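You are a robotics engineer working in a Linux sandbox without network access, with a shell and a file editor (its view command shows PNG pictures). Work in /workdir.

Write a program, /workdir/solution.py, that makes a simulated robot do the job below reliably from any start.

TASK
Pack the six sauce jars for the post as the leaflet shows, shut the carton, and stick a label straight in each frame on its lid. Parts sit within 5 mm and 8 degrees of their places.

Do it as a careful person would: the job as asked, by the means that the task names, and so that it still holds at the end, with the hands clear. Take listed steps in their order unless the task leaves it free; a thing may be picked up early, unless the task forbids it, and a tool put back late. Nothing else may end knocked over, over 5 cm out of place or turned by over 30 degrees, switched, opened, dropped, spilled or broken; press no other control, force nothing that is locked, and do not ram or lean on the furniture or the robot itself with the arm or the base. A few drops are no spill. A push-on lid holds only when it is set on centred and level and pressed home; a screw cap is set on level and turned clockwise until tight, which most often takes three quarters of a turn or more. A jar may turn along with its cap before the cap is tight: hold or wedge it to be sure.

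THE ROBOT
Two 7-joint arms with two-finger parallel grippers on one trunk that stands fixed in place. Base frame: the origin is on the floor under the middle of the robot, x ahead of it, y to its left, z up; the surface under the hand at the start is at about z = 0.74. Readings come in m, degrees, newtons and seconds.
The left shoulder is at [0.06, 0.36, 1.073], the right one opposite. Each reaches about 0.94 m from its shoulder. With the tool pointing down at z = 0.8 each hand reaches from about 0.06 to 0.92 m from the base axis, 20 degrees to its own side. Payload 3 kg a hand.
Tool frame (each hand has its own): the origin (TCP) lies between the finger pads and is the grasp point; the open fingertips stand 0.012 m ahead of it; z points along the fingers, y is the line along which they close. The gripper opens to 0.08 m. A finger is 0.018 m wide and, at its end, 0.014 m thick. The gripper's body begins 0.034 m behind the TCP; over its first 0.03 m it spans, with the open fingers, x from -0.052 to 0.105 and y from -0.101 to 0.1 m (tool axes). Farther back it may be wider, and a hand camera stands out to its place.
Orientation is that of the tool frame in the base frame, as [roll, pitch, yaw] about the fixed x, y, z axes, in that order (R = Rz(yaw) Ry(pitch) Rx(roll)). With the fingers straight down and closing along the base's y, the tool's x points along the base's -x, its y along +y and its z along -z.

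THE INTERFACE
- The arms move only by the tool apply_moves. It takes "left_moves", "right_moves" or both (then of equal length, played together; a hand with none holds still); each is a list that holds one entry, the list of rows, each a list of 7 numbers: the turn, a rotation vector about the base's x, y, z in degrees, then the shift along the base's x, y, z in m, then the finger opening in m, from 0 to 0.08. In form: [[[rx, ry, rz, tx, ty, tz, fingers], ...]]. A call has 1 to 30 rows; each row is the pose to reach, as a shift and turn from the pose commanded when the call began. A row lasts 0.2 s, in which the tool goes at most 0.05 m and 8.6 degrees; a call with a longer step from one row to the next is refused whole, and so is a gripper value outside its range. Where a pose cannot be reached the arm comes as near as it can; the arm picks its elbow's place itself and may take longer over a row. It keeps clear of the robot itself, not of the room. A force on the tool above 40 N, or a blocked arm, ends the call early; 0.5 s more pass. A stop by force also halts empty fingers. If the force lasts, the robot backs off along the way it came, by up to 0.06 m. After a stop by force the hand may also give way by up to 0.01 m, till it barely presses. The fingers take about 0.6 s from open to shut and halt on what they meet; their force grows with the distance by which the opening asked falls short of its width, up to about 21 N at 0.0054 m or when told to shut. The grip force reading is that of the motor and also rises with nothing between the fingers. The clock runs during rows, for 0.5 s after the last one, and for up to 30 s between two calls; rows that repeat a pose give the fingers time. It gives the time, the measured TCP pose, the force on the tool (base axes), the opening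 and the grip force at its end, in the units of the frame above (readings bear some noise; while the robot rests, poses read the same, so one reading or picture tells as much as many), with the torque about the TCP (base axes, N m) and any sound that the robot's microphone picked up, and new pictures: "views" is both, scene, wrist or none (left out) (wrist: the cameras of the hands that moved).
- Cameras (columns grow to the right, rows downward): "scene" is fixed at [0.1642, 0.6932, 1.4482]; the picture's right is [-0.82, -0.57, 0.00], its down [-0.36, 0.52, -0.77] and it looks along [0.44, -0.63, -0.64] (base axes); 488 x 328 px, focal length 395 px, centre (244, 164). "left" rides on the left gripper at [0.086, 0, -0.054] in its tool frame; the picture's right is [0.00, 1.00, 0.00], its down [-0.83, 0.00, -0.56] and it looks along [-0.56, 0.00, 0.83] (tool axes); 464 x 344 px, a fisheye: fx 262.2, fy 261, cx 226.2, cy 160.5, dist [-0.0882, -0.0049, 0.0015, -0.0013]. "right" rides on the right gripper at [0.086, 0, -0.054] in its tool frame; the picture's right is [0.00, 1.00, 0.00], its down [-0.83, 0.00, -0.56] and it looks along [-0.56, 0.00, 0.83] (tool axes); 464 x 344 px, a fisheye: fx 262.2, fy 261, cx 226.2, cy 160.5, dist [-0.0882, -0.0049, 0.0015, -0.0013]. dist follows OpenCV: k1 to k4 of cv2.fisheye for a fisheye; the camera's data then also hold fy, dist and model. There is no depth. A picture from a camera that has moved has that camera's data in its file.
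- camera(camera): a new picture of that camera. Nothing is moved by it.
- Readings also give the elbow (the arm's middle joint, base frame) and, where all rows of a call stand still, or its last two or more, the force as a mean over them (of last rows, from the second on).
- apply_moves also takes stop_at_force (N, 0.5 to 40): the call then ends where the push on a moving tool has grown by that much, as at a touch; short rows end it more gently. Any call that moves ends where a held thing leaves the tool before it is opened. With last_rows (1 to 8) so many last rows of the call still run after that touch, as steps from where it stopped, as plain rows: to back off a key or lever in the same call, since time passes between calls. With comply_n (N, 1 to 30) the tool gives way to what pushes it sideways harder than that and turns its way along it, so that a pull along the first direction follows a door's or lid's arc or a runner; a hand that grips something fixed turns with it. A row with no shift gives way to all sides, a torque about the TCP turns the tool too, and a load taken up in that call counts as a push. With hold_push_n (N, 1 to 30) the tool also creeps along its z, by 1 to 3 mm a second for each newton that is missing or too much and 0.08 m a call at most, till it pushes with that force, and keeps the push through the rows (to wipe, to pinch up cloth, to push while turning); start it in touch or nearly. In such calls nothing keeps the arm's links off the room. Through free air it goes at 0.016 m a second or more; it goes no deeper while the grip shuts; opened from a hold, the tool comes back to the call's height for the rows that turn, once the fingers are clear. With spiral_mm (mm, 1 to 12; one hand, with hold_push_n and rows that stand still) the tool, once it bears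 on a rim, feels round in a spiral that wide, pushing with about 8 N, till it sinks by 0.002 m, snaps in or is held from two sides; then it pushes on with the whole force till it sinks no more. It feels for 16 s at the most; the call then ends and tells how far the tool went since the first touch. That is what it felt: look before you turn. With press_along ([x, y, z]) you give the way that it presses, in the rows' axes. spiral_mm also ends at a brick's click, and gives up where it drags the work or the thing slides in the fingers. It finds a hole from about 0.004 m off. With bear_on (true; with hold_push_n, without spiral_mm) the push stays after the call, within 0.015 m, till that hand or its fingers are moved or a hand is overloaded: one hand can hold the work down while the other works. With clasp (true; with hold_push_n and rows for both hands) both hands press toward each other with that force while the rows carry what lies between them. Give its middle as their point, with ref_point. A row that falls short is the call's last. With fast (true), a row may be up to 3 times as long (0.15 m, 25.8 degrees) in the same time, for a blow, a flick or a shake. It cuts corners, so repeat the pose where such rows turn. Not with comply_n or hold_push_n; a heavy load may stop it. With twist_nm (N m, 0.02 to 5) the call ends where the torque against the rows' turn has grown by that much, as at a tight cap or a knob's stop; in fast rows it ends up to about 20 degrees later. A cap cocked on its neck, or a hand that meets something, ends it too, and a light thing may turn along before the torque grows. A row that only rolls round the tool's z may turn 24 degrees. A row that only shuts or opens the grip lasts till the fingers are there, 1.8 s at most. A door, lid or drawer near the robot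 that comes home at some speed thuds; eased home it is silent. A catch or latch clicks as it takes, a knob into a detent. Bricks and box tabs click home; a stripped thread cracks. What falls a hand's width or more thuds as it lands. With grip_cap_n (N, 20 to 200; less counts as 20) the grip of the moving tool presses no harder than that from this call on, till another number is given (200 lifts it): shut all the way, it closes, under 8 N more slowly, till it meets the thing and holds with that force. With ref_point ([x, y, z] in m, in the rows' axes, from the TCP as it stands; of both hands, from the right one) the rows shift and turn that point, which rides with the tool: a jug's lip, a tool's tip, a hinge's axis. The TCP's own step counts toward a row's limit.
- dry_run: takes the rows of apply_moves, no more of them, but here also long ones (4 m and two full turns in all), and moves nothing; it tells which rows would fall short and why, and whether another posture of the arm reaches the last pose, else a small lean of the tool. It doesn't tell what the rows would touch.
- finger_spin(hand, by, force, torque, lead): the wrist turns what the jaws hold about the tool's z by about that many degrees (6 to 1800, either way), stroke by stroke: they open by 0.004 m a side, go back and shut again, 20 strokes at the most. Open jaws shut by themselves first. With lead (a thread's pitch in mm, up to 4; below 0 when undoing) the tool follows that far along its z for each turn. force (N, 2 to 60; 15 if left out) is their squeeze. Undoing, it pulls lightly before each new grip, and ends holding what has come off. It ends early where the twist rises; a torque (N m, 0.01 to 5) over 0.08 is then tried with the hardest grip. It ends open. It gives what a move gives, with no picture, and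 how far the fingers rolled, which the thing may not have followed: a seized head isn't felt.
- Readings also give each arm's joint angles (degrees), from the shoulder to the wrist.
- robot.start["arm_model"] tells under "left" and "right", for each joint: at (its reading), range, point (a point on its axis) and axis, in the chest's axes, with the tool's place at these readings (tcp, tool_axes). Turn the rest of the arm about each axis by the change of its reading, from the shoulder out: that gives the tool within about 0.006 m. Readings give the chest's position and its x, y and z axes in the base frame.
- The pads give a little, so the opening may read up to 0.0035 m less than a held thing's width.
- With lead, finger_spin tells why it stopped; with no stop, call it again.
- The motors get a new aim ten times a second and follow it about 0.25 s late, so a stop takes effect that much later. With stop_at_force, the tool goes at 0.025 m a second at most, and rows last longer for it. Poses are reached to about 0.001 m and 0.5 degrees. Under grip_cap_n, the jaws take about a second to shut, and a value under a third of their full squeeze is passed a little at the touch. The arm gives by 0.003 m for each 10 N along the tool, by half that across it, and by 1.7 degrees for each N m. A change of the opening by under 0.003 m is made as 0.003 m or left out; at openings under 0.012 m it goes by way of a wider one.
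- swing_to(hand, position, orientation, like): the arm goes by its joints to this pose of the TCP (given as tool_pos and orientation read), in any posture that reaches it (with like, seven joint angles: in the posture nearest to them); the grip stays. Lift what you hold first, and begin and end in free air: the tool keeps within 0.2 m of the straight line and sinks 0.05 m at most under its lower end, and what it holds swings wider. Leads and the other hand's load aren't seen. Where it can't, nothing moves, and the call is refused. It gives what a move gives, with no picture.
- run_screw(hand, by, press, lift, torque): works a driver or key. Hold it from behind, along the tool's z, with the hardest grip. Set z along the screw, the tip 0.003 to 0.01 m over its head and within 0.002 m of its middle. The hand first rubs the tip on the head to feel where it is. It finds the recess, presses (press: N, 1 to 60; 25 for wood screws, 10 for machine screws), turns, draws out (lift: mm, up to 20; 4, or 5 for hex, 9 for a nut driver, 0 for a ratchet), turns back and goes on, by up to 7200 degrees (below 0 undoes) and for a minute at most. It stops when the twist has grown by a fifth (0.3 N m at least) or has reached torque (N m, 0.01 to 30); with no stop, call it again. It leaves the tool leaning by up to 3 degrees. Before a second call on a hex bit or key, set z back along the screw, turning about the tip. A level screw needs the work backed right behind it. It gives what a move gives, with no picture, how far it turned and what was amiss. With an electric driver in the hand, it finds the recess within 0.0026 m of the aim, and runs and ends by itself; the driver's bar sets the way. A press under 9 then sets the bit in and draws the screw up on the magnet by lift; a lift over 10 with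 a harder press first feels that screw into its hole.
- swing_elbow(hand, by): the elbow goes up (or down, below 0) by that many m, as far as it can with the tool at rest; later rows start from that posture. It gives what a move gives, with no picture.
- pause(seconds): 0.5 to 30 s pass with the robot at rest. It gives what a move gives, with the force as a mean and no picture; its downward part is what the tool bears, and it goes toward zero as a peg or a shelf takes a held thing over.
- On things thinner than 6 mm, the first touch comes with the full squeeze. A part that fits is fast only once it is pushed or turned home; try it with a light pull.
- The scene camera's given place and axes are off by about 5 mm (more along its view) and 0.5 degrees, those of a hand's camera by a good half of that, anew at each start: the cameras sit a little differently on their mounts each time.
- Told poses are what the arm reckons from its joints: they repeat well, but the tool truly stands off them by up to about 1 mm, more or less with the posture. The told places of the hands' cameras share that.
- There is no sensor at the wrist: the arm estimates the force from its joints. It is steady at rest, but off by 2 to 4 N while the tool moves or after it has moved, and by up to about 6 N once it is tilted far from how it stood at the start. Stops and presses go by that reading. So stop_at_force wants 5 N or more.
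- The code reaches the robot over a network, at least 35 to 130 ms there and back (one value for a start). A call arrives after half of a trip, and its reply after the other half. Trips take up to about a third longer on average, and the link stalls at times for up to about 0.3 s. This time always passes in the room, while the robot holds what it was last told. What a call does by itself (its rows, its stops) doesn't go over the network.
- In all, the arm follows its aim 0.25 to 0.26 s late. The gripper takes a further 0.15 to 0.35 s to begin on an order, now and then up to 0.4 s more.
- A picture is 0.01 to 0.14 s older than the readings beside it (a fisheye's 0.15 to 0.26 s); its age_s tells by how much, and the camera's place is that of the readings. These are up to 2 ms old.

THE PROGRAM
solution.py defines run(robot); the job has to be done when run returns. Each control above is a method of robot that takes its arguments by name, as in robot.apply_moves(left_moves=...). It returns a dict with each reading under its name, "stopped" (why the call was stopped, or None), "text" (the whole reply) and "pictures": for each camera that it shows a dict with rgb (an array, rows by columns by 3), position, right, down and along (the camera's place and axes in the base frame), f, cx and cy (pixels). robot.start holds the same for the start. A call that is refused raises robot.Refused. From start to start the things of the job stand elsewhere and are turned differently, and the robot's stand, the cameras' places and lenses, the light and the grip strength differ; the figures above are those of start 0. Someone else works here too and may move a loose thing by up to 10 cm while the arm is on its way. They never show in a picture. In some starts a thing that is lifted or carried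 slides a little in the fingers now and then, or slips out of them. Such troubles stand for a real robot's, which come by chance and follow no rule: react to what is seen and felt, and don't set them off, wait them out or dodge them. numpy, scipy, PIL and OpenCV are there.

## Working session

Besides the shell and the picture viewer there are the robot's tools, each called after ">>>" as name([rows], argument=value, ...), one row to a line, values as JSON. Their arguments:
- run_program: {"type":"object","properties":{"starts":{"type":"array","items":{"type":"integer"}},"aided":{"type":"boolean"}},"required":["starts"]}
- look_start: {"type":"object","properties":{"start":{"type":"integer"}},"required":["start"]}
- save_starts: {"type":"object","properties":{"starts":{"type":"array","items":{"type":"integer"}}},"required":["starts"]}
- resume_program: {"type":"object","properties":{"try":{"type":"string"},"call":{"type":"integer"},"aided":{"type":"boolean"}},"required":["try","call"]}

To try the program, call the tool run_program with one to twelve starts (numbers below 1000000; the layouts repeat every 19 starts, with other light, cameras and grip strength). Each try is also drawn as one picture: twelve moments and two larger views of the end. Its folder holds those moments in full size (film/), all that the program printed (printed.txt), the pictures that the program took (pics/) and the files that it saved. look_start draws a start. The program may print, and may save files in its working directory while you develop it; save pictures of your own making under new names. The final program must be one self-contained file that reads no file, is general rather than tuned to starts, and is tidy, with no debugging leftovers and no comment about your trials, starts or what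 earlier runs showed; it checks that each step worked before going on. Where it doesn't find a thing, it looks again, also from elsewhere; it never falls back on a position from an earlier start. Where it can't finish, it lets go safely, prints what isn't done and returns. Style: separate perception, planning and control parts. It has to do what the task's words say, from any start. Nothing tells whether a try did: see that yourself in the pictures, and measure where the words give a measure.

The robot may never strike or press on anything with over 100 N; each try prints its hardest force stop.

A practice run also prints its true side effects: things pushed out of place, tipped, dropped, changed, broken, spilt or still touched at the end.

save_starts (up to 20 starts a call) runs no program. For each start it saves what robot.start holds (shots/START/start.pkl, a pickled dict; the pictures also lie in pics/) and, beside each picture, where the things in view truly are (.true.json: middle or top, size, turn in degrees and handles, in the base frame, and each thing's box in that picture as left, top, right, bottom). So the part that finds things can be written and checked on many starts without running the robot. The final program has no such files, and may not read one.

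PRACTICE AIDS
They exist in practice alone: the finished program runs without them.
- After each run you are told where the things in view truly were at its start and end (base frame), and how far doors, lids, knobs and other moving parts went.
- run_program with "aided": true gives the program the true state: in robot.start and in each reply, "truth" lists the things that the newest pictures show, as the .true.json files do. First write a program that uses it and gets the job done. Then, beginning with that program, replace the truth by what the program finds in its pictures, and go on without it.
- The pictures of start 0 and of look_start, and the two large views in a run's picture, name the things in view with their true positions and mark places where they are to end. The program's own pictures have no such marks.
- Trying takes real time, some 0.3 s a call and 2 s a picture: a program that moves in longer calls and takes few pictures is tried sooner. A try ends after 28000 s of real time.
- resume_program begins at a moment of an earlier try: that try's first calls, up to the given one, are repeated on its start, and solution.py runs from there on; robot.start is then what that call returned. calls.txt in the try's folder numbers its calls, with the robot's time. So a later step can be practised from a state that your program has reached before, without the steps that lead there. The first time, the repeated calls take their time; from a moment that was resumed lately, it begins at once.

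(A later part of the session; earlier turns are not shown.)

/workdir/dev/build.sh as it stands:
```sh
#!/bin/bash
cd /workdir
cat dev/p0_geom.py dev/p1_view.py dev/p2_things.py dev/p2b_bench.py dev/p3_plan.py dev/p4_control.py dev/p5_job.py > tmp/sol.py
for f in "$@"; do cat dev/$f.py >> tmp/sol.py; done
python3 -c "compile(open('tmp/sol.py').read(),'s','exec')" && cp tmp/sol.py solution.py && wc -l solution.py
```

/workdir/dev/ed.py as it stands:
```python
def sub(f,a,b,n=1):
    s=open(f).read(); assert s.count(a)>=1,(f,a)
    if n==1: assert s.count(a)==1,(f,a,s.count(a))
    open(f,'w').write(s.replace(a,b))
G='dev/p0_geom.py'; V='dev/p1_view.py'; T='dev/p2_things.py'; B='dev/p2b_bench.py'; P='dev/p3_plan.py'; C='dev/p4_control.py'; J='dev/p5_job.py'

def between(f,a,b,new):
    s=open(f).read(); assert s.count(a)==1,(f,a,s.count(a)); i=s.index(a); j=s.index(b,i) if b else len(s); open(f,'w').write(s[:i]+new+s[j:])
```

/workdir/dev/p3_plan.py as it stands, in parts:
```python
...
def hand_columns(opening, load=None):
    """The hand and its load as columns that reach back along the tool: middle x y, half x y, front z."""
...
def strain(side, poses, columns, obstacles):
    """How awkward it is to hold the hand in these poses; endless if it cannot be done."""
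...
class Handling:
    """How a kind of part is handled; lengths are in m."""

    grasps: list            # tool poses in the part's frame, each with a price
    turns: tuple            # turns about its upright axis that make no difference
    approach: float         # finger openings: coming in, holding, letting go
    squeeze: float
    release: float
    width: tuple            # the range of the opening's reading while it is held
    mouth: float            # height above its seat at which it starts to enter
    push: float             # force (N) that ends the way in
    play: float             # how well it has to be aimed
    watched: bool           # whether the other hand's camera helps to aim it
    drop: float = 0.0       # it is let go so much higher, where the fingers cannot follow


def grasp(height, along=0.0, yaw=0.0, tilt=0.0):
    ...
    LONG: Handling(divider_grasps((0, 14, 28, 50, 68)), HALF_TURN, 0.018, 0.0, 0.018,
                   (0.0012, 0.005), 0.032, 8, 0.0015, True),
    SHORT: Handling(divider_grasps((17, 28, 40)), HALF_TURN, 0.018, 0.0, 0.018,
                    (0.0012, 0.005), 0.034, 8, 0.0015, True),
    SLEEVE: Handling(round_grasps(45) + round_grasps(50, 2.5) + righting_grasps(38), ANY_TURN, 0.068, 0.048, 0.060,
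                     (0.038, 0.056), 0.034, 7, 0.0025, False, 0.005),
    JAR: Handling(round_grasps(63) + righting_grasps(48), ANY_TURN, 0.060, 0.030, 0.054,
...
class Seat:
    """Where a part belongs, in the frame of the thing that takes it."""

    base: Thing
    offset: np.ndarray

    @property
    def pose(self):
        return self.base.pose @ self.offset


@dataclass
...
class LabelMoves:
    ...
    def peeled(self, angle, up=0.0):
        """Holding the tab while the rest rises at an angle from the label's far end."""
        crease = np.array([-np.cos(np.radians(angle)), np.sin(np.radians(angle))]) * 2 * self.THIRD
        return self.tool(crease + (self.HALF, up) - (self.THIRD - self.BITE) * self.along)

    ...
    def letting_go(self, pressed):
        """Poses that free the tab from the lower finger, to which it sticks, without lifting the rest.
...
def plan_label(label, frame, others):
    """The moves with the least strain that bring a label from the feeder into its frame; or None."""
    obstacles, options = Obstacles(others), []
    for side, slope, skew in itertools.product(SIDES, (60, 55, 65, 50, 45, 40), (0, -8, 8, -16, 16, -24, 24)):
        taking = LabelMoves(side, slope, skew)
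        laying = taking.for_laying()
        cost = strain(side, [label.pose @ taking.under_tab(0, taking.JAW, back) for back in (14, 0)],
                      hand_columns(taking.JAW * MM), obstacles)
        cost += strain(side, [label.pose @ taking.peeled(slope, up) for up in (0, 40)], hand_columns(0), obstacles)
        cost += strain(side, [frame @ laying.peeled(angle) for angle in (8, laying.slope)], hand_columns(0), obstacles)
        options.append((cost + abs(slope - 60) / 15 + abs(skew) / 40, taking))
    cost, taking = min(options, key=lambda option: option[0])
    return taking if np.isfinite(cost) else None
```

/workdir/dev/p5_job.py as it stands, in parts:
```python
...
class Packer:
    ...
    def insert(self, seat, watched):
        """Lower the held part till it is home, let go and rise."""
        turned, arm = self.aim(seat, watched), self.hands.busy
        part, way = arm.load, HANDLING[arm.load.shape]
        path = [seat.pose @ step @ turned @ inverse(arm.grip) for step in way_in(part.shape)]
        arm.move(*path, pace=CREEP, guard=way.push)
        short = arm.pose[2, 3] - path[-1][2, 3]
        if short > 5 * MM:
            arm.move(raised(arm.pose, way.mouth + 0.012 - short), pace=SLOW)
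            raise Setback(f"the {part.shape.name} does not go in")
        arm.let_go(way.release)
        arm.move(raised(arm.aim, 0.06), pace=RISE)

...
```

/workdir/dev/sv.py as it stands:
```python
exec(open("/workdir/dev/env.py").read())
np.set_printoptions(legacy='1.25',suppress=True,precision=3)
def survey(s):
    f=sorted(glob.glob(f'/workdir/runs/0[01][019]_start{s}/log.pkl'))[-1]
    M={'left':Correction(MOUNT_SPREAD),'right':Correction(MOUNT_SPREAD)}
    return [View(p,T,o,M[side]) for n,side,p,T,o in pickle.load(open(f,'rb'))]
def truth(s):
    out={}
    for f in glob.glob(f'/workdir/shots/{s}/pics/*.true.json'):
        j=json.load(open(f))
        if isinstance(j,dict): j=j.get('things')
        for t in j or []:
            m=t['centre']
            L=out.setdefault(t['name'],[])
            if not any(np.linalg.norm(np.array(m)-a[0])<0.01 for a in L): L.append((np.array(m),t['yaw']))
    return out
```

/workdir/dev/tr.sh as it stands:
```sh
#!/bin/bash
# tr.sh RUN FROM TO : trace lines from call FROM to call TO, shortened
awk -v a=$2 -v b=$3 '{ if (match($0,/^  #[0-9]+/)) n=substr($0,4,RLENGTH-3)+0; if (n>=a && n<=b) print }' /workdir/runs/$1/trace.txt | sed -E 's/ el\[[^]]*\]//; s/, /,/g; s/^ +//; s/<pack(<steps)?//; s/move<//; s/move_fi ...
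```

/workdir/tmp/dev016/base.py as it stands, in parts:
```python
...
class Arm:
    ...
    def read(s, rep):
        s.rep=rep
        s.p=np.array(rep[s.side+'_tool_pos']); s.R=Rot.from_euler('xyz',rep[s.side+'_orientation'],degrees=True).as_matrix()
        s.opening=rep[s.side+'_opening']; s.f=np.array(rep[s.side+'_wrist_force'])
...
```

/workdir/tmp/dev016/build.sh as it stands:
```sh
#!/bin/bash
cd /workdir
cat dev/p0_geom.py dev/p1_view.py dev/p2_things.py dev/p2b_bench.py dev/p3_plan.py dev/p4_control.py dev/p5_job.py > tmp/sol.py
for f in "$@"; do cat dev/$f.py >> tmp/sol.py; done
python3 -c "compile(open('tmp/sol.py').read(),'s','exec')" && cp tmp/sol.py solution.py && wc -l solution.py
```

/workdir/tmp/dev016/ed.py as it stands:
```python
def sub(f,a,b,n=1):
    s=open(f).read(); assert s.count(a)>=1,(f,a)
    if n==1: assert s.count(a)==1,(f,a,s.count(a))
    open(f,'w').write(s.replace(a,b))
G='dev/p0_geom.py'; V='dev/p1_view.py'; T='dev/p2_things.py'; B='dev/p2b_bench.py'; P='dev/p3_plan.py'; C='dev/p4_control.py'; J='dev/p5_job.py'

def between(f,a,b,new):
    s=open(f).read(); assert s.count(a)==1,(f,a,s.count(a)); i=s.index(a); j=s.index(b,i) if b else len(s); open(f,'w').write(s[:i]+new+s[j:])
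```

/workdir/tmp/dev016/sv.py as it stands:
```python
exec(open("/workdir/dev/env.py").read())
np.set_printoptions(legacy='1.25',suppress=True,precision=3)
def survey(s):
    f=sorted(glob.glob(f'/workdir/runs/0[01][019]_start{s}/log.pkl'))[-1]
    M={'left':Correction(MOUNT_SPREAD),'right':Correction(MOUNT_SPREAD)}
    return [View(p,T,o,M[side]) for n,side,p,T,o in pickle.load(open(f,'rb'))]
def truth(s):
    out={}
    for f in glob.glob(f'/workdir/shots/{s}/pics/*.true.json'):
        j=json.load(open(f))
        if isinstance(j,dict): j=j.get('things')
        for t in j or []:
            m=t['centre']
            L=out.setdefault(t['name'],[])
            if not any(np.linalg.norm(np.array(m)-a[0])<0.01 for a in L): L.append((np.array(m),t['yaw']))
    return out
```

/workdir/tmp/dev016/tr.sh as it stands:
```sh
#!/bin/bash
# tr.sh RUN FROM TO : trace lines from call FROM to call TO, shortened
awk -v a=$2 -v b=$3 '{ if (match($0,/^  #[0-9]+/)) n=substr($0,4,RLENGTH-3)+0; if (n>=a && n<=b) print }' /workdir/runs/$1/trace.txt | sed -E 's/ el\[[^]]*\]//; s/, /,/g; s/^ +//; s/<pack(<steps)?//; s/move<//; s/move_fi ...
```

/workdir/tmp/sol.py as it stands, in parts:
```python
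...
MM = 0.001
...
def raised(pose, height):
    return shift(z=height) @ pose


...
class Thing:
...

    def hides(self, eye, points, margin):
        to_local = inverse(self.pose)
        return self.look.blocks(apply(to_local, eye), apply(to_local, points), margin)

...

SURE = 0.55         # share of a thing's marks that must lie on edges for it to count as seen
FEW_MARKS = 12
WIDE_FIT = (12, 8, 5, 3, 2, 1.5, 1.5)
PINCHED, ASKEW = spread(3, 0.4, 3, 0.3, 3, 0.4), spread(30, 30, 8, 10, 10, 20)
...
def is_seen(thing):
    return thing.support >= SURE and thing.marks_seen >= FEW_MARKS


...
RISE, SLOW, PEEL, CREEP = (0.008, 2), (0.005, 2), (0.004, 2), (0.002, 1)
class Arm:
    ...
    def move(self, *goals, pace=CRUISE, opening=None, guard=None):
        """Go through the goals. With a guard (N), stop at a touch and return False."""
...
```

```bash
cd /workdir; python3 - <<'EOF'
exec(open('dev/ed.py').read())
sub(B,'''SURE = 0.55         # share of a thing's marks that must lie on edges for it to count as seen
''','''SURE = 0.55             # share of a thing's marks that must lie on edges for it to count as seen
SURE_IN_HAND = 0.4      # less will do for a thing that the fingers feel
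''')
sub(B,'''    return thing.support >= SURE and thing.marks_seen >= FEW_MARKS''','''    return thing.support >= (SURE_IN_HAND if thing.held else SURE) and thing.marks_seen >= FEW_MARKS''')
sub(V,'''    def hides(self, eye, points, margin):''','''    @property
    def held(self):
        return self.look is not self.shape

    def hides(self, eye, points, margin):''')
sub(P,'''    drop: float = 0.0       # it is let go so much higher, where the fingers cannot follow
''','''    drop: float = 0.0       # it is let go so much higher, where the fingers cannot follow
    snug: float = 0.0       # on this last stretch it may bind, and takes a firmer push
''')
sub(P,'''(0.0012, 0.005), 0.032, 8, 0.0015, True),''','''(0.0012, 0.005), 0.032, 8, 0.0015, True, snug=0.020),''')
sub(P,'''(0.0012, 0.005), 0.034, 8, 0.0015, True),''','''(0.0012, 0.005), 0.034, 8, 0.0015, True, snug=0.015),''')
sub(P,'''(0.038, 0.056), 0.034, 7, 0.0025, False, 0.005),''','''(0.038, 0.056), 0.034, 7, 0.0025, False, drop=0.005),''')
sub(J,'''        short = arm.pose[2, 3] - path[-1][2, 3]
        if short > 5 * MM:''','''        if 2.5 * MM < arm.pose[2, 3] - path[-1][2, 3] < way.snug:
            arm.move(path[-1], pace=CREEP, guard=2 * way.push)
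        short = arm.pose[2, 3] - path[-1][2, 3]
        if short > 5 * MM:''')
sub(P,'''        cost += strain(side, [frame @ laying.peeled(angle) for angle in (8, laying.slope)], hand_columns(0), obstacles)
''','''        cost += strain(side, [frame @ laying.peeled(angle) for angle in (8, laying.slope)], hand_columns(0), obstacles)
        cost += strain(side, [raised(frame @ laying.letting_go(laying.peeled(0))[1], 0.008)], hand_columns(0), obstacles)
''')
EOF
cat dev/t9.py | head -50
```

```text
exec(open('dev/sv.py').read())
import time
SH={s.name:s for s in (CARTON,PAD,RACK,SLEEVE,JAR,LID,FEEDER,LEAFLET,LONG,SHORT,FRAGILE,ADDRESS)}
def world(s):
    B=Bench(); B.things=[Thing(SH[k],p) for k,p in pickle.load(open(f'tmp/stock{s}.pkl','rb'))]
    B.parcel=B.one(CARTON); B.spots=[t.pose for t in B.things if t.shape in (PAD,SLEEVE,JAR)]; return B
for s in map(int,sys.argv[1:]):
    t0=time.time(); B=world(s)
    C=B.parcel; busy='left'; line=f'{s:2d}'
    for sh,seats in ((PAD,[PAD_SEAT]),(LONG,[LONG_SEAT]),(SHORT,SHORT_SEATS),(SLEEVE,CELL_SEATS),(JAR,CELL_SEATS),(LID,[LID_SEAT])):
        line+=' |'+sh.name[:3]
        for seat in seats:
            th=min(B.loose(sh),key=lambda t:flat_distance(t.pose,C.pose)); goal=C.pose@seat; way=HANDLING[sh]
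            p=plan_transfer(th,goal,B.besides(th),busy); busy=p.side if p else busy
            if p is None: line+=' NONE'+str(th.place[:2].round(2))
            else:
                O=Obstacles(B.besides(th)); pick=th.pose@turn(Z,p.turn)@p.grasp; g=raised(goal,way.drop)
                place=g@turn(Z,best_turn(p.side,g,p.grasp,way.turns,way.release,O)[1])@p.grasp
                g1=O.gaps(pick,hand_columns(way.approach)).min()/MM; g2=O.gaps(place,hand_columns(way.release)).min()/MM
                line+=f' {p.side[0]}{min(g1,99):.0f}/{g2:.0f}'
                if lean_of(p.grasp@DOWN)>1: line+='t%.0f'%lean_of(p.grasp@DOWN)
                if sh in (LONG,SHORT,PAD): line+='(%.0f,%.0f)'%(p.grasp[0,3]/MM,p.grasp[2,3]/MM)
                if sh is SLEEVE and p.grasp[2,3]>0.049: line+='HI'
                try:
                    r=plan_route(p.side,raised(pick,0.02),raised(place,max(way.mouth+0.015,0.07)),hand_columns(way.squeeze,(sh,inverse(p.grasp))),O)
                    if len(r)>3: line+='V'
                    if r[0][2,3]-pick[2,3]>0.125: line+='H%.0f'%((r[0][2,3]-pick[2,3])/MM)
                except Setback: line+='NOROUTE'
            th.pose=goal; B.mark_packed(th)
    for sh,fr in LABEL_FRAMES:
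        l=B.one(sh); r=plan_label(l,B.one(LID).pose@fr,B.besides(l,B.one(FEEDER),B.one(ADDRESS),B.one(FRAGILE))); line+=' '+str(r and (r.slope,r.skew))
    print(line,'%.0fs'%(time.time()-t0))
```

```bash
cd /workdir; (python3 dev/t9.py 0 1 2 3 4 5 6 7 8 9 > tmp/o0.txt 2>&1 &); python3 dev/t9.py 10 11 12 13 14 15 16 17 18 > tmp/o1.txt 2>&1; sleep 20; cat tmp/o0.txt tmp/o1.txt
```

```text
10 |foa l15/6(0,14) |lon l7/21(0,33) |sho l8/16(28,30) l8/16(28,30) |net r18/4 r31/4 r9/4 r28/4 r13/4 r70/4 |sau r23/3 r22/3 r15/3 r27/3 r28/3 r99/3 |lid l87/22 (60, 0) (60, 0) 29s
11 |foa l4/6(0,14) |lon l7/21(0,33) |sho l8/16(-28,30) l8/15(-28,30) |net r15/4 r28/4 r16/4 r28/4 r13/4 r80/4 |sau r26/3 r12/3 r27/3 r27/3 r85/3 r21/3 |lid l53/22 (60, 0) (60, 0) 25s
12 |foa l3/7(0,15) |lon l7/21(0,33) |sho l8/12(-28,30) l8/8(28,30) |net r20/4 r9/4 r25/4 r31/4 r13/4 r77/4 |sau r17/3 r21/3 r14/3 r27/3 r31/3 r99/3 |lid l50/22 (60, 0) (60, 0) 25s
13 |foa l11/6(0,14) |lon l9/13(68,30) |sho l8/16(28,30) l8/16(-28,30) |net l9/4 r31/4 r13/4 r23/4 r8/4 r13/4 |sau r25/3 r25/3 r23/3 r31/3 r31/3 r99/3 |lid l66/22 (60, 0) (60, -16) 28s
14 |foa l23/6(0,14) |lon l9/14(68,30) |sho l8/16(28,30) l8/11(28,30) |net r13/4 r31/4 r18/4 l35/4 r35/4 l78/4 |sau r27/3 r22/3 r23/3 r27/3 r30/3 r21/3 |lid l66/22 (60, 0) (60, 0) 30s
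15 |foa l23/6(0,14) |lon l7/21(14,33) |sho l7/14(28,33) l8/8(-28,30) |net l9/4 r24/4 r13/4 r46/4 r31/4 r88/4 |sau l17/3 r24/3 r27/3 r37/3 r36/3 r30/3 |lid l57/22 (60, 0) (60, 0) 32s
16 |foa l17/6(0,14) |lon l6/21(-28,33) |sho l8/12(-40,30) l8/16(-28,30) |net l18/4 r13/4 r31/4 r24/4 r31/4 r95/4 |sau r16/2t8 r27/3 r29/3 r21/3 r99/3 r10/2t16H174 |lid l67/22 (60, 0) (60, -8) 33s
17 |foa l22/6(0,14) |lon l7/18(-28,33)V |sho l7/14(28,33) l8/16(28,30) |net r16/4 r13/4 r25/4 r22/4 r31/4 r83/4 |sau r18/3 r27/3 r27/3 r31/3 r99/3 r10/3 |lid l46/22 (60, 0) (60, 0) 26s
18 |foa l3/7(0,15) |lon l9/14(-68,30) |sho l8/11(-28,30) l8/8(-28,30) |net l15/4 r9/4 l35/4 r31/4 r13/4 r83/4 |sau r12/2t16 r27/3 r15/2t8 r28/3 r48/3 r99/3 |lid l44/22 (60, 0) (60, 0) 25s
```

```bash
cd /workdir; sleep 15; cat tmp/o0.txt; dev/build.sh tail
```

```text
 0 |foa l23/6(0,14) |lon l7/21(50,33) |sho l7/16(28,33) l8/8(28,30) |net r18/4 r18/4 r27/4 r22/4 r13/4 r83/4 |sau r26/3 r27/3 r26/3 r27/3 r31/3 r99/3 |lid l46/22 (60, 0) (60, 0) 28s
 1 |foa l3/7(0,15) |lon l7/18(-50,33) |sho l5/16(28,30) l8/16(28,30) |net r13/4 r29/4 r9/4 r30/4 r27/4 r84/4 |sau r22/3 r26/3 r27/3 r31/3 r99/3 r9/2t8 |lid l64/22 (55, 0) (55, 0) 23s
 2 |foa l34/6(0,14) |lon l7/18(-50,33)V |sho l7/16(28,33) l8/8(-28,30) |net l10/4 l31/4 l16/4 r18/4 r31/4 r14/4 |sau l19/2t8 l23/3 r12/2t16 r21/3 r31/3 r78/3 |lid l66/22 (60, 0) (60, 0) 26s
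 3 |foa l25/6(0,14) |lon l10/14(68,30) |sho l8/11(-28,30) l8/11(-28,30) |net l13/4 r13/4 r26/4 r31/4 r29/4 r83/4 |sau r16/2t8 r27/3 r27/3 r19/3 r31/3 r40/3 |lid l46/22 (60, 0) (60, 0) 28s
 4 |foa l22/6(0,14) |lon l8/18(0,30) |sho l8/10(-28,30) l8/14(28,30) |net r18/4 r22/4 r12/4 r30/4 r31/4 r84/4 |sau l30/3 r16/3 r27/3 r21/3 r27/3 r56/3 |lid l95/22 (60, 0) (60, 0) 28s
 5 |foa l3/7(0,15) |lon l7/21(50,33) |sho l8/11(40,30) r8/11(-28,30) |net r18/4 r30/4 r31/4 r9/4 r12/4 l83/4 |sau r16/3 r25/3 r24/3 r16/3 r31/3 r99/3 |lid l54/22 (60, 0) (60, 0) 36s
 6 |foa l30/6(0,14) |lon l7/21(0,33) |sho l8/16(28,30) l8/16(28,30) |net r12/4 r25/4 r9/4 r30/4 r23/4 r83/4 |sau r22/3 r27/3 r26/3 r31/3 r99/3 r34/3 |lid l55/22 (60, 0) (60, 0) 30s
 7 |foa l11/6(0,14) |lon l9/14(68,30) |sho l8/11(-40,30) r11/11(-28,33) |net r13/4 r31/4 r12/4 r31/4 r13/4 l39/4 |sau l24/3 r27/3 r10/3 r25/3 r31/3 r99/3 |lid l44/22 (60, 0) (60, 0) 34s
 8 |foa l3/7(0,15) |lon l7/18(0,33) |sho l8/11(-28,30) l8/8(-28,30) |net l16/4 l31/4 l18/4 l49/4 l21/4 r73/4 |sau l23/3 r18/2t16 l16/2t8 r34/2t16 r99/2t16 r7/2t32V |lid l44/22 (60, 0) (60, 0) 24s
 9 |foa l22/6(0,14) |lon l9/14(-68,30) |sho l8/16(28,30) l8/14(28,30) |net l18/4 l31/4 l26/4 r31/4 r22/4 r70/4 |sau l22/3 l11/3 l17/3 r27/3 r28/3 r97/3 |lid l67/22 (60, 0) (60, 0) 39s
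1982 solution.py
```

>>> run_program(starts=[35,22,23,25], aided=true)

```text
start 35: the program ran to its end; ended at 912 s after 403 calls; force stops 0; side effects: none; picture: runs/021_start35/film.png
truly, at the start (base frame, m): jar carton middle [0.615, 0.096, 0.763], turned -95.0 degrees; foam pad middle [0.425, 0.131, 0.745], turned 113.0 degrees; long divider middle [0.471, 0.352, 0.764], turned -72.0 degrees; short divider middle [0.431, 0.339, 0.764], turned -72.0 degrees; short divider middle [0.391, 0.327, 0.764], turned -72.0 degrees; net sleeve middle [0.349, -0.031, 0.764], turned -90.0 degrees; sauce jar middle [0.543, -0.082, 0.775], turned 14.0 degrees; net sleeve middle [0.366, -0.145, 0.764], turned 110.0 degrees; sauce jar middle [0.552, -0.161, 0.775], turned 161.0 degrees; net sleeve middle [0.37, -0.234, 0.764], turned 124.0 degrees; sauce jar middle [0.587, -0.238, 0.775], turned 46.0 degrees; net sleeve middle [0.426, -0.06, 0.764], turned 158.0 degrees; sauce jar middle [0.657, -0.065, 0.775], turned -39.0 degrees; net sleeve middle [0.466, -0.151, 0.764], turned 165.0 degrees; sauce jar middle [0.649, -0.155, 0.775], turned -103.0 degrees; net sleeve middle [0.455, -0.242, 0.764], turned 170.0 degrees
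truly, at the end (base frame, m): jar carton middle [0.61, 0.095, 0.763], turned -93.0 degrees; carton lid middle [0.609, 0.095, 0.815], turned 87.0 degrees; address label middle [0.614, 0.15, 0.831], turned -95.0 degrees; fragile label middle [0.606, 0.042, 0.831], turned -93.0 degrees; divider stand middle [0.431, 0.339, 0.749], turned -73.0 degrees; yellow label roll middle [0.623, 0.593, 0.76], turned -50.0 degrees; spool block middle [0.533, 0.683, 0.747], turned -90.0 degrees
Setback: the foam pad is no longer under the hand.
The parcel is packed, shut and labelled.
cpu 155.133096742

start 22: the program ran to its end; ended at 921 s after 400 calls; force stops 0; side effects: none; picture: runs/021_start22/film.png
truly, at the start (base frame, m): jar carton middle [0.658, 0.06, 0.763], turned -94.0 degrees; foam pad middle [0.448, 0.055, 0.745], turned -98.0 degrees; long divider middle [0.492, 0.264, 0.764], turned -127.0 degrees; short divider middle [0.459, 0.29, 0.764], turned -127.0 degrees; short divider middle [0.425, 0.315, 0.764], turned -127.0 degrees; net sleeve middle [0.399, -0.101, 0.764], turned -93.0 degrees; sauce jar middle [0.585, -0.103, 0.775], turned -146.0 degrees; net sleeve middle [0.391, -0.182, 0.764], turned -40.0 degrees; sauce jar middle [0.578, -0.184, 0.775], turned -96.0 degrees; net sleeve middle [0.413, -0.273, 0.764], turned 128.0 degrees; sauce jar middle [0.735, -0.276, 0.775], turned -97.0 degrees; net sleeve middle [0.498, -0.092, 0.764], turned -125.0 degrees; sauce jar middle [0.713, -0.109, 0.775], turned -54.0 degrees; net sleeve middle [0.495, -0.181, 0.764], turned 144.0 degrees; sauce jar middle [0.73, -0.206, 0.775], turned -30.0 degrees; net sleeve middle [0.547, -0.305, 0.764], turned 3.0 degrees
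truly, at the end (base frame, m): jar carton middle [0.659, 0.057, 0.763], turned -94.0 degrees; carton lid middle [0.66, 0.057, 0.815], turned -94.0 degrees; address label middle [0.664, 0.113, 0.831], turned -93.0 degrees; fragile label middle [0.657, 0.003, 0.831], turned -93.0 degrees; blue label roll middle [0.493, 0.543, 0.76], turned -10.0 degrees; spool middle [0.493, 0.633, 0.78], turned -90.0 degrees; red label roll middle [0.583, 0.543, 0.76], turned -90.0 degrees; spool middle [0.583, 0.633, 0.78], turned -90.0 degrees; spool block middle [0.583, 0.633, 0.747], turned -90.0 degrees; divider stand middle [0.459, 0.29, 0.749], turned -127.0 degrees; yellow label roll middle [0.673, 0.543, 0.76], turned -50.0 degrees; spool middle [0.673, 0.633, 0.78], turned -90.0 degrees
The parcel is packed, shut and labelled.
cpu 150.341539111

start 23: the program ran to its end; ended at 977 s after 422 calls; force stops 0; side effects: none; picture: runs/021_start23/film.png
truly, at the start (base frame, m): jar carton middle [0.608, 0.007, 0.763], turned -90.0 degrees; foam pad middle [0.408, 0.02, 0.745], turned 119.0 degrees; long divider middle [0.435, 0.236, 0.764], turned -124.0 degrees; short divider middle [0.4, 0.26, 0.764], turned -124.0 degrees; short divider middle [0.365, 0.284, 0.764], turned -124.0 degrees; net sleeve middle [0.367, -0.157, 0.764], turned 97.0 degrees; sauce jar middle [0.601, 0.173, 0.775], turned -14.0 degrees; net sleeve middle [0.339, -0.24, 0.764], turned 29.0 degrees; sauce jar middle [0.542, -0.195, 0.775], turned -105.0 degrees; net sleeve middle [0.358, -0.328, 0.764], turned 120.0 degrees; sauce jar middle [0.592, -0.333, 0.775], turned 23.0 degrees; net sleeve middle [0.452, -0.144, 0.764], turned 138.0 degrees; sauce jar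 middle [0.677, -0.165, 0.775], turned -77.0 degrees; net sleeve middle [0.433, -0.245, 0.764], turned 172.0 degrees; sauce jar middle [0.679, -0.234, 0.775], turned -78.0 degrees; net sleeve middle [0.443, -0.319, 0.764], turned -175.0 degrees
truly, at the end (base frame, m): jar carton middle [0.604, 0.005, 0.763], turned -87.0 degrees; carton lid middle [0.603, 0.006, 0.815], turned 93.0 degrees; address label middle [0.607, 0.06, 0.831], turned -89.0 degrees; fragile label middle [0.606, -0.048, 0.831], turned -88.0 degrees; red label roll middle [0.533, 0.493, 0.76], turned -90.0 degrees; spool block middle [0.533, 0.583, 0.747], turned -90.0 degrees; yellow label roll middle [0.623, 0.493, 0.76], turned -50.0 degrees; spool middle [0.623, 0.583, 0.78], turned -90.0 degrees; divider stand middle [0.399, 0.261, 0.749], turned -125.0 degrees
Setback: the net sleeve slipped out of the fingers.
Not done: the address label is not seen straight in its frame.
cpu 152.68484392

start 25: the program ran to its end; ended at 918 s after 413 calls; force stops 0; side effects: none; picture: runs/021_start25/film.png
truly, at the start (base frame, m): jar carton middle [0.615, -0.028, 0.763], turned -111.0 degrees; foam pad middle [0.381, -0.056, 0.745], turned -93.0 degrees; long divider middle [0.454, 0.157, 0.764], turned -82.0 degrees; short divider middle [0.413, 0.152, 0.764], turned -82.0 degrees; short divider middle [0.371, 0.146, 0.764], turned -82.0 degrees; net sleeve middle [0.351, -0.228, 0.764], turned 134.0 degrees; sauce jar middle [0.68, -0.2, 0.775], turned -16.0 degrees; net sleeve middle [0.455, -0.38, 0.764], turned -11.0 degrees; sauce jar middle [0.532, -0.291, 0.775], turned 8.0 degrees; net sleeve middle [0.363, -0.351, 0.764], turned 119.0 degrees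; sauce jar middle [0.553, -0.394, 0.775], turned 145.0 degrees; net sleeve middle [0.465, -0.202, 0.764], turned 6.0 degrees; sauce jar middle [0.751, -0.383, 0.775], turned 59.0 degrees; net sleeve middle [0.452, -0.296, 0.764], turned 158.0 degrees; sauce jar middle [0.673, -0.27, 0.775], turned -75.0 degrees; net sleeve middle [0.575, -0.202, 0.764], turned 93.0 degrees
truly, at the end (base frame, m): jar carton middle [0.611, -0.031, 0.763], turned -111.0 degrees; carton lid middle [0.61, -0.031, 0.815], turned 69.0 degrees; address label middle [0.629, 0.021, 0.831], turned -111.0 degrees; fragile label middle [0.593, -0.081, 0.831], turned -110.0 degrees; yellow label roll middle [0.623, 0.443, 0.76], turned -50.0 degrees
Setback: the foam pad is no longer under the hand.
Setback: the sauce jar slipped out of the fingers.
The parcel is packed, shut and labelled.
cpu 146.022975648
```

```bash
cd /workdir; cat > dev/lab.sh <<'EOF'
#!/bin/bash
# lab.sh RUN : the label part of a trace
n=$(grep -m1 "stick address" /workdir/runs/$1/trace.txt | awk '{print $4}' | tr -d :)
/workdir/dev/tr.sh $1 $n 9999 ${2:-170} | grep -v "press_on<stick n\|travel<\|set_fingers<lay\|fit_pair lid"
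EOF
chmod +x dev/lab.sh; dev/lab.sh 021_start23 | head -48
```

```text
fit_pair carton -> True sup 1.00/32 [609.9 6.8 740.0 | 0 0 -88.9] TRUE-est [0.1,-2.8,0] yaw -0.1
misfit lid sits_one<g aside 1.0 high 0.3 lean 0.2 [0 0.6 0 | 0.1 0.1 -0.2]
Step: the address label.
STATE after call 336: stick address label
#339 PIC 120 l locate<approach<peel
confirm address label -> True sup 1.00/52 [803.1 299.5 826.0 | 0 0 -70.3] moved [-1.7 3.9 0 | 0 0 -0.8]
#340 t798.5 l pinch_tab<peel n17 [782.9 292.7 833.1 | 150.0 0 110.1] e[-0.4,0.3,-0.4] F[-0.6,-0.5,-0.1] op0.0441 gf0.0 
#341 t801.5 l pinch_tab<peel n12 [794.6 296.4 854.3 | 150.0 0 109.5] e[0.4,0.1,0.3] F[-0.7,-0.2,1.4] op0.0441 gf0.0 
#342 t803.0 l pinch_tab<peel n4 [786.2 293.4 849.0 | 150.0 0 109.5] e[0,0,-0.4] F[0.8,-0.7,1.0] op0.0199 gf0.0 
#343 t804.4 l pinch_tab<peel n4 [780.0 291.0 846.0 | 150.0 0.1 109.5] e[0.1,-0.2,0.3] F[1.7,-0.2,0.9] op0.0003 gf28.1 
#344 t805.4 l set_fingers<pinch_tab n2 [779.9 291.0 845.9 | 150.0 0 109.5] e[0,-0.1,0.1] F[1.7,-0.2,0.9] op0.0003 gf28.0 
#345 t812.1 l peel<stick n30 [804.5 299.8 918.2 | 150.0 0 110.0] e[-0.4,-0.3,0] F[1.1,1.2,0] op0.0003 gf27.7 
#346 t813.3 l peel<stick n3 [804.6 300.1 921.7 | 150.0 0 110.0] e[-0.3,0,-0.2] F[0.1,0.9,-0.4] op0.0003 gf27.7 
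#349 PIC 121 l views<locate_parcel<aim
confirm lid -> True sup 0.83/275 [610.6 6.2 764.0 | 0 0 -89.1] moved [0.7 0.1 0 | 0 0 0]
fit_pair address label -> True sup 1.00/40 [609.6 60.6 906.3 | -90.0 1.3 -89.0] moved [1.0 -7.2 0 | 0 -0.1 1.4]
slide address label [-1.9 0 -7.2 | 0 1.4 -0.1]
#351 t824.3 l lay<stick n7 [620.8 64.0 909.5 | 154.7 1.1 90.3] e[0.3,0.9,-0.1] F[1.0,-0.9,0.5] op0.0003 gf27.8 
#352 t829.6 l lay<stick n23 [590.4 62.3 853.1 | 154.7 1.0 90.3] e[0.2,-0.3,0.5] F[0.1,0.8,0.6] op0.0003 gf27.8 
#353 t832.1 l lay<stick n17 [589.9 62.3 848.0 | 154.9 1.2 90.3] e[0.2,-0.3,9.8] F[1.2,0.9,3.5] op0.0003 gf28.0 ["stopped in row 10 (left hand): the force on the tool chan
#354 t833.0 l lay<stick n1 [589.9 62.3 848.0 | 154.9 1.2 90.3] e[0,0.0,0] F[1.0,0.4,3.7] op0.0003 gf28.0 
#355 t834.9 l lay<stick n3 [593.7 62.7 849.8 | 155.2 1.1 90.3] e[0.2,0.3,-0.4] F[-0.3,1.0,1.7] op0.008 gf0.0 
#356 t836.6 l lay<stick n3 [601.4 62.1 853.3 | 155.3 1.1 90.3] e[-0.3,-0.4,-0.7] F[-3.0,0.4,1.2] op0.0262 gf0.3 
#357 t838.3 l lay<stick n28 [600.4 62.2 852.2 | 159.1 1.0 90.0] e[7.9,1.3,7.2] F[-1.2,0,2.2] op0.0262 gf0.0 ["stopped in row 6 (left hand): the force on the tool changed 
#359 t843.2 l lay<stick n14 [601.5 61.8 941.7 | 159.8 1.0 90.1] e[0.2,-0.3,-1.8] F[-0.4,0.5,-0.1] op0.0602 gf0.0 
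#371 PIC 123 l views<press_on<stick
confirm lid -> True sup 0.80/246 [604.3 7.1 764.0 | 0 0 -87.2] moved [-1.1 -6.2 0 | 0 0 2.0]
confirm address label -> True sup 0.98/64 [607.6 60.9 831.2 | 0 0 -89.5] moved [1.5 5.9 0 | 0 0 -2.4]
#383 PIC 125 l views<press_on<stick
confirm lid -> True sup 0.80/255 [604.2 7.4 764.0 | 0 0 -87.2] moved [-0.3 0 0 | 0 0 0]
confirm address label -> True sup 0.98/64 [607.5 61.0 831.2 | 0 0 -89.5] moved [1.6 5.9 0 | 0 0 -2.3]
Step: the fragile label.
STATE after call 384: stick fragile label
#387 PIC 127 l locate<approach<peel
confirm fragile label -> True sup 1.00/52 [830.5 224.5 826.0 | 0 0 -70.2] moved [-1.9 3.5 0 | 0 0 -0.6]
#388 t896.2 l pinch_tab<peel n17 [810.3 217.2 833.3 | 150.0 -0.1 109.7] e[-0.5,-0.2,-0.2] F[0.7,1.2,0.3] op0.0444 gf0.0 
#389 t899.2 l pinch_tab<peel n12 [821.6 221.4 854.0 | 150.0 -0.1 109.7] e[-0.1,0.1,0] F[-0.6,-1.0,-0.2] op0.0444 gf0.1 
#390 t900.7 l pinch_tab<peel n4 [813.3 218.1 849.1 | 150.0 -0.1 109.7] e[-0.4,-0.3,-0.3] F[1.7,0.8,0.7] op0.0203 gf0.2 
#391 t902.1 l pinch_tab<peel n4 [807.6 216.3 845.4 | 150.0 -0.1 109.7] e[0.2,0.2,-0.3] F[0.9,0.6,1.2] op0.0003 gf26.6 
#392 t903.2 l set_fingers<pinch_tab n2 [807.5 216.3 845.0 | 150.0 -0.2 109.6] e[0.1,0.1,-0.6] F[1.2,-0.5,1.0] op0.0003 gf26.4 
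#393 t909.8 l peel<stick n30 [832.1 225.6 918.8 | 150.0 -0.1 109.7] e[-0.3,0.4,0.6] F[-0.2,0.4,0.1] op0.0003 gf27.1 
#394 t911.1 l peel<stick n3 [832.6 224.7 921.9 | 150.0 -0.1 109.7] e[0.2,-0.5,0] F[1.1,0.7,0.5] op0.0003 gf26.7 
#397 PIC 128 l views<locate_parcel<aim
confirm lid -> True sup 0.82/260 [604.9 7.2 764.0 | 0 0 -87.2] moved [0.2 0.6 0 | 0 0 0]
fit_pair fragile label -> True sup 0.95/39 [607.5 -48.6 899.8 | -89.9 0.2 -86.8] moved [0.9 -0.6 0 | 0 0 0.4]
slide fragile label [-1.1 0 -0.6 | 0 0.4 0]
#399 t922.6 l lay<stick n7 [615.4 -46.0 915.6 | 154.8 0.3 92.7] e[-0.1,0.2,0] F[-0.1,-1.0,1.3] op0.0003 gf27.0 
#400 t927.8 l lay<stick n23 [585.3 -47.6 858.5 | 154.9 0.2 92.7] e[0,0.1,-0.2] F[0,1.2,1.2] op0.0003 gf27.1 
```

```bash
cd /workdir; for r in 021_start35 021_start22 021_start23 021_start25; do echo == $r; dev/lab.sh $r 130 | grep "slide\|confirm .* label\|confirm lid\|lay<stick.*stopped" | sed -E 's/-> True //; s/\["stopped in (row [0-9]+).*/\1/'; done; python3 dev/see.py 021_start23 2 120 122+ 127 129+
```

```text
== 021_start35
confirm address label sup 1.00/52 [851.9 397.4 826.0 | 0 0 -86.0] moved [-2.2 3.1 0 | 0 0 -0.4]
confirm lid sup 0.78/266 [615.9 95.3 764.0 | 0 0 -94.4] moved [0.3 -0.3 0 | 0 0 -0.1]
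slide address label [-0.3 0 0 | 0 0.2 -0.1]
#346 t787.0 l lay<stick n17 [597.0 152.1 847.9 | 155.0 0.2 85.6] e[-0.3,-0.1,3.2] F[-0.5,-0.2,3.4] op0.0004 gf38.9 ["stopped in ro
confirm lid sup 0.77/251 [610.4 96.3 764.0 | 0 0 -92.7] moved [-0.6 -5.6 0 | 0 0 1.7]
confirm address label sup 1.00/69 [615.0 151.6 831.2 | 0 0 -94.6] moved [-0.4 1.9 0 | 0 0 -1.9]
confirm fragile label sup 1.00/52 [857.4 317.4 826.0 | 0 0 -85.6] moved [-2.1 2.5 0 | 0 0 -0.1]
confirm lid sup 0.73/259 [610.7 96.8 764.0 | 0 0 -92.8] moved [-0.4 0.3 0 | 0 0.0 0]
slide fragile label [-0.6 0 -1.2 | 0 -1.1 0]
#382 t868.0 l lay<stick n17 [585.0 43.4 851.7 | 154.8 6.1 84.5] e[-0.2,0,7.0] F[-0.6,-0.6,0.5] op0.0004 gf38.4 row 13
confirm lid sup 0.72/271 [609.5 95.0 764.0 | 0 0 -93.5] moved [1.8 -1.1 0 | 0 0 -0.7]
confirm fragile label sup 0.96/81 [606.7 41.7 831.2 | 0 0 -93.3] moved [-1.6 0.5 0 | 0 0.0 0.2]
== 021_start22
confirm address label sup 1.00/52 [800.4 420.7 826.0 | 0 0.0 -83.9] moved [-3.9 2.8 0 | 0 0 -0.2]
confirm lid sup 0.78/266 [660.4 58.2 764.0 | 0 0 -93.4] moved [0.4 0.2 0 | 0 0 0]
slide address label [-0.7 0 0.2 | 0 0.2 0]
#341 t791.4 l lay<stick n17 [641.2 115.2 851.8 | 155.0 0.4 86.4] e[0.4,0,6.9] F[-1.7,-0.1,-0.5] op0.0004 gf36.4 row 1
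confirm lid sup 0.75/246 [661.5 58.0 764.0 | 0 0 -93.5] moved [0.1 1.1 0 | 0 0.0 -0.1]
confirm address label sup 1.00/63 [664.9 113.9 831.2 | 0 0 -93.4] moved [-1.0 -0.1 0 | 0 0 0.1]
confirm fragile label sup 1.00/52 [811.0 341.6 826.0 | 0 0.0 -83.9] moved [-4.1 4.6 0 | 0 0 -0.2]
confirm fragile label sup 1.00/52 [811.2 341.6 826.0 | 0 0 -83.9] moved [-0.1 0.2 0 | 0 0 0]
confirm lid sup 0.69/265 [661.2 58.2 764.0 | 0 0.0 -93.5] moved [-0.2 -0.4 0 | 0 0.0 0]
slide fragile label [-0.7 0 0.0 | 0 -0.5 0]
#379 t876.0 l lay<stick n17 [635.3 5.3 851.5 | 155.0 -0.3 86.7] e[0.5,-0.1,6.7] F[-2.2,-1.2,-0.5] op0.0004 gf36.0 ["stopped in row
confirm lid sup 0.64/269 [661.7 58.5 764.0 | 0 0.0 -93.5] moved [-0.2 0.5 0 | 0 0 0]
confirm fragile label sup 0.99/75 [658.9 3.8 831.2 | 0 0.0 -93.4] moved [-0.2 0.5 0 | 0 0.0 0.2]
== 021_start23
confirm address label sup 1.00/52 [803.1 299.5 826.0 | 0 0 -70.3] moved [-1.7 3.9 0 | 0 0 -0.8]
confirm lid sup 0.83/275 [610.6 6.2 764.0 | 0 0 -89.1] moved [0.7 0.1 0 | 0 0 0]
slide address label [-1.9 0 -7.2 | 0 1.4 -0.1]
#353 t832.1 l lay<stick n17 [589.9 62.3 848.0 | 154.9 1.2 90.3] e[0.2,-0.3,9.8] F[1.2,0.9,3.5] op0.0003 gf28.0 row 10
#357 t838.3 l lay<stick n28 [600.4 62.2 852.2 | 159.1 1.0 90.0] e[7.9,1.3,7.2] F[-1.2,0,2.2] op0.0262 gf0.0 row 6
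confirm lid sup 0.80/246 [604.3 7.1 764.0 | 0 0 -87.2] moved [-1.1 -6.2 0 | 0 0 2.0]
confirm address label sup 0.98/64 [607.6 60.9 831.2 | 0 0 -89.5] moved [1.5 5.9 0 | 0 0 -2.4]
confirm lid sup 0.80/255 [604.2 7.4 764.0 | 0 0 -87.2] moved [-0.3 0 0 | 0 0 0]
confirm address label sup 0.98/64 [607.5 61.0 831.2 | 0 0 -89.5] moved [1.6 5.9 0 | 0 0 -2.3]
confirm fragile label sup 1.00/52 [830.5 224.5 826.0 | 0 0 -70.2] moved [-1.9 3.5 0 | 0 0 -0.6]
confirm lid sup 0.82/260 [604.9 7.2 764.0 | 0 0 -87.2] moved [0.2 0.6 0 | 0 0 0]
slide fragile label [-1.1 0 -0.6 | 0 0.4 0]
#401 t931.1 l lay<stick n17 [584.3 -47.5 850.9 | 154.8 0.2 92.7] e[-0.4,0.2,6.7] F[0.9,0.5,0.9] op0.0003 gf26.9 row 1
confirm lid sup 0.78/228 [604.3 6.9 764.0 | 0 0 -87.6] moved [0.3 -0.6 0 | 0 0 -0.4]
confirm fragile label sup 1.00/104 [607.0 -47.3 831.2 | 0 0 -88.0] moved [-0.8 0.5 0 | 0 0.0 -0.4]
== 021_start25
confirm address label sup 1.00/52 [773.1 268.4 826.0 | 0 0 -84.4] moved [-1.6 4.2 0 | 0 0 -0.1]
confirm lid sup 0.83/273 [612.8 -30.8 764.0 | 0 0 -110.1] moved [0 0.5 0 | 0 0 0]
slide address label [-0.4 0 0.4 | 0 -0.1 0]
#356 t793.8 l lay<stick n17 [610.6 28.8 851.6 | 154.5 0.1 70.0] e[0.4,-0.3,6.4] F[0.1,0,1.6] op0.0004 gf40.9 row 13
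confirm lid sup 0.80/255 [612.8 -30.5 764.0 | 0 0 -110.0] moved [-0.3 -0.2 0 | 0 0 0.1]
confirm address label sup 0.98/62 [631.4 21.7 831.2 | 0 0 -109.5] moved [-0.4 -0.4 0 | 0 0 0.5]
confirm fragile label sup 1.00/52 [782.0 189.0 826.0 | 0 0 -84.4] moved [-1.7 5.2 0 | 0 0 -0.1]
confirm lid sup 0.83/252 [612.6 -30.4 764.0 | 0 0 -110.0] moved [-0.1 -0.2 0 | 0 0 0]
slide fragile label [-0.4 0.1 -4.8 | 0.1 0.8 -0.2]
#392 t874.7 l lay<stick n17 [574.1 -74.8 847.9 | 154.9 0.7 69.7] e[0,-0.3,7.5] F[1.4,1.0,2.5] op0.0004 gf40.9 row 14
confirm lid sup 0.78/225 [609.7 -31.6 764.0 | 0 0 -110.6] moved [2.2 -2.3 0 | 0 0 -0.6]
confirm fragile label sup 1.00/104 [592.7 -82.1 831.2 | 0 0 -109.8] moved [-1.7 1.9 0 | 0 0 0.8]
```

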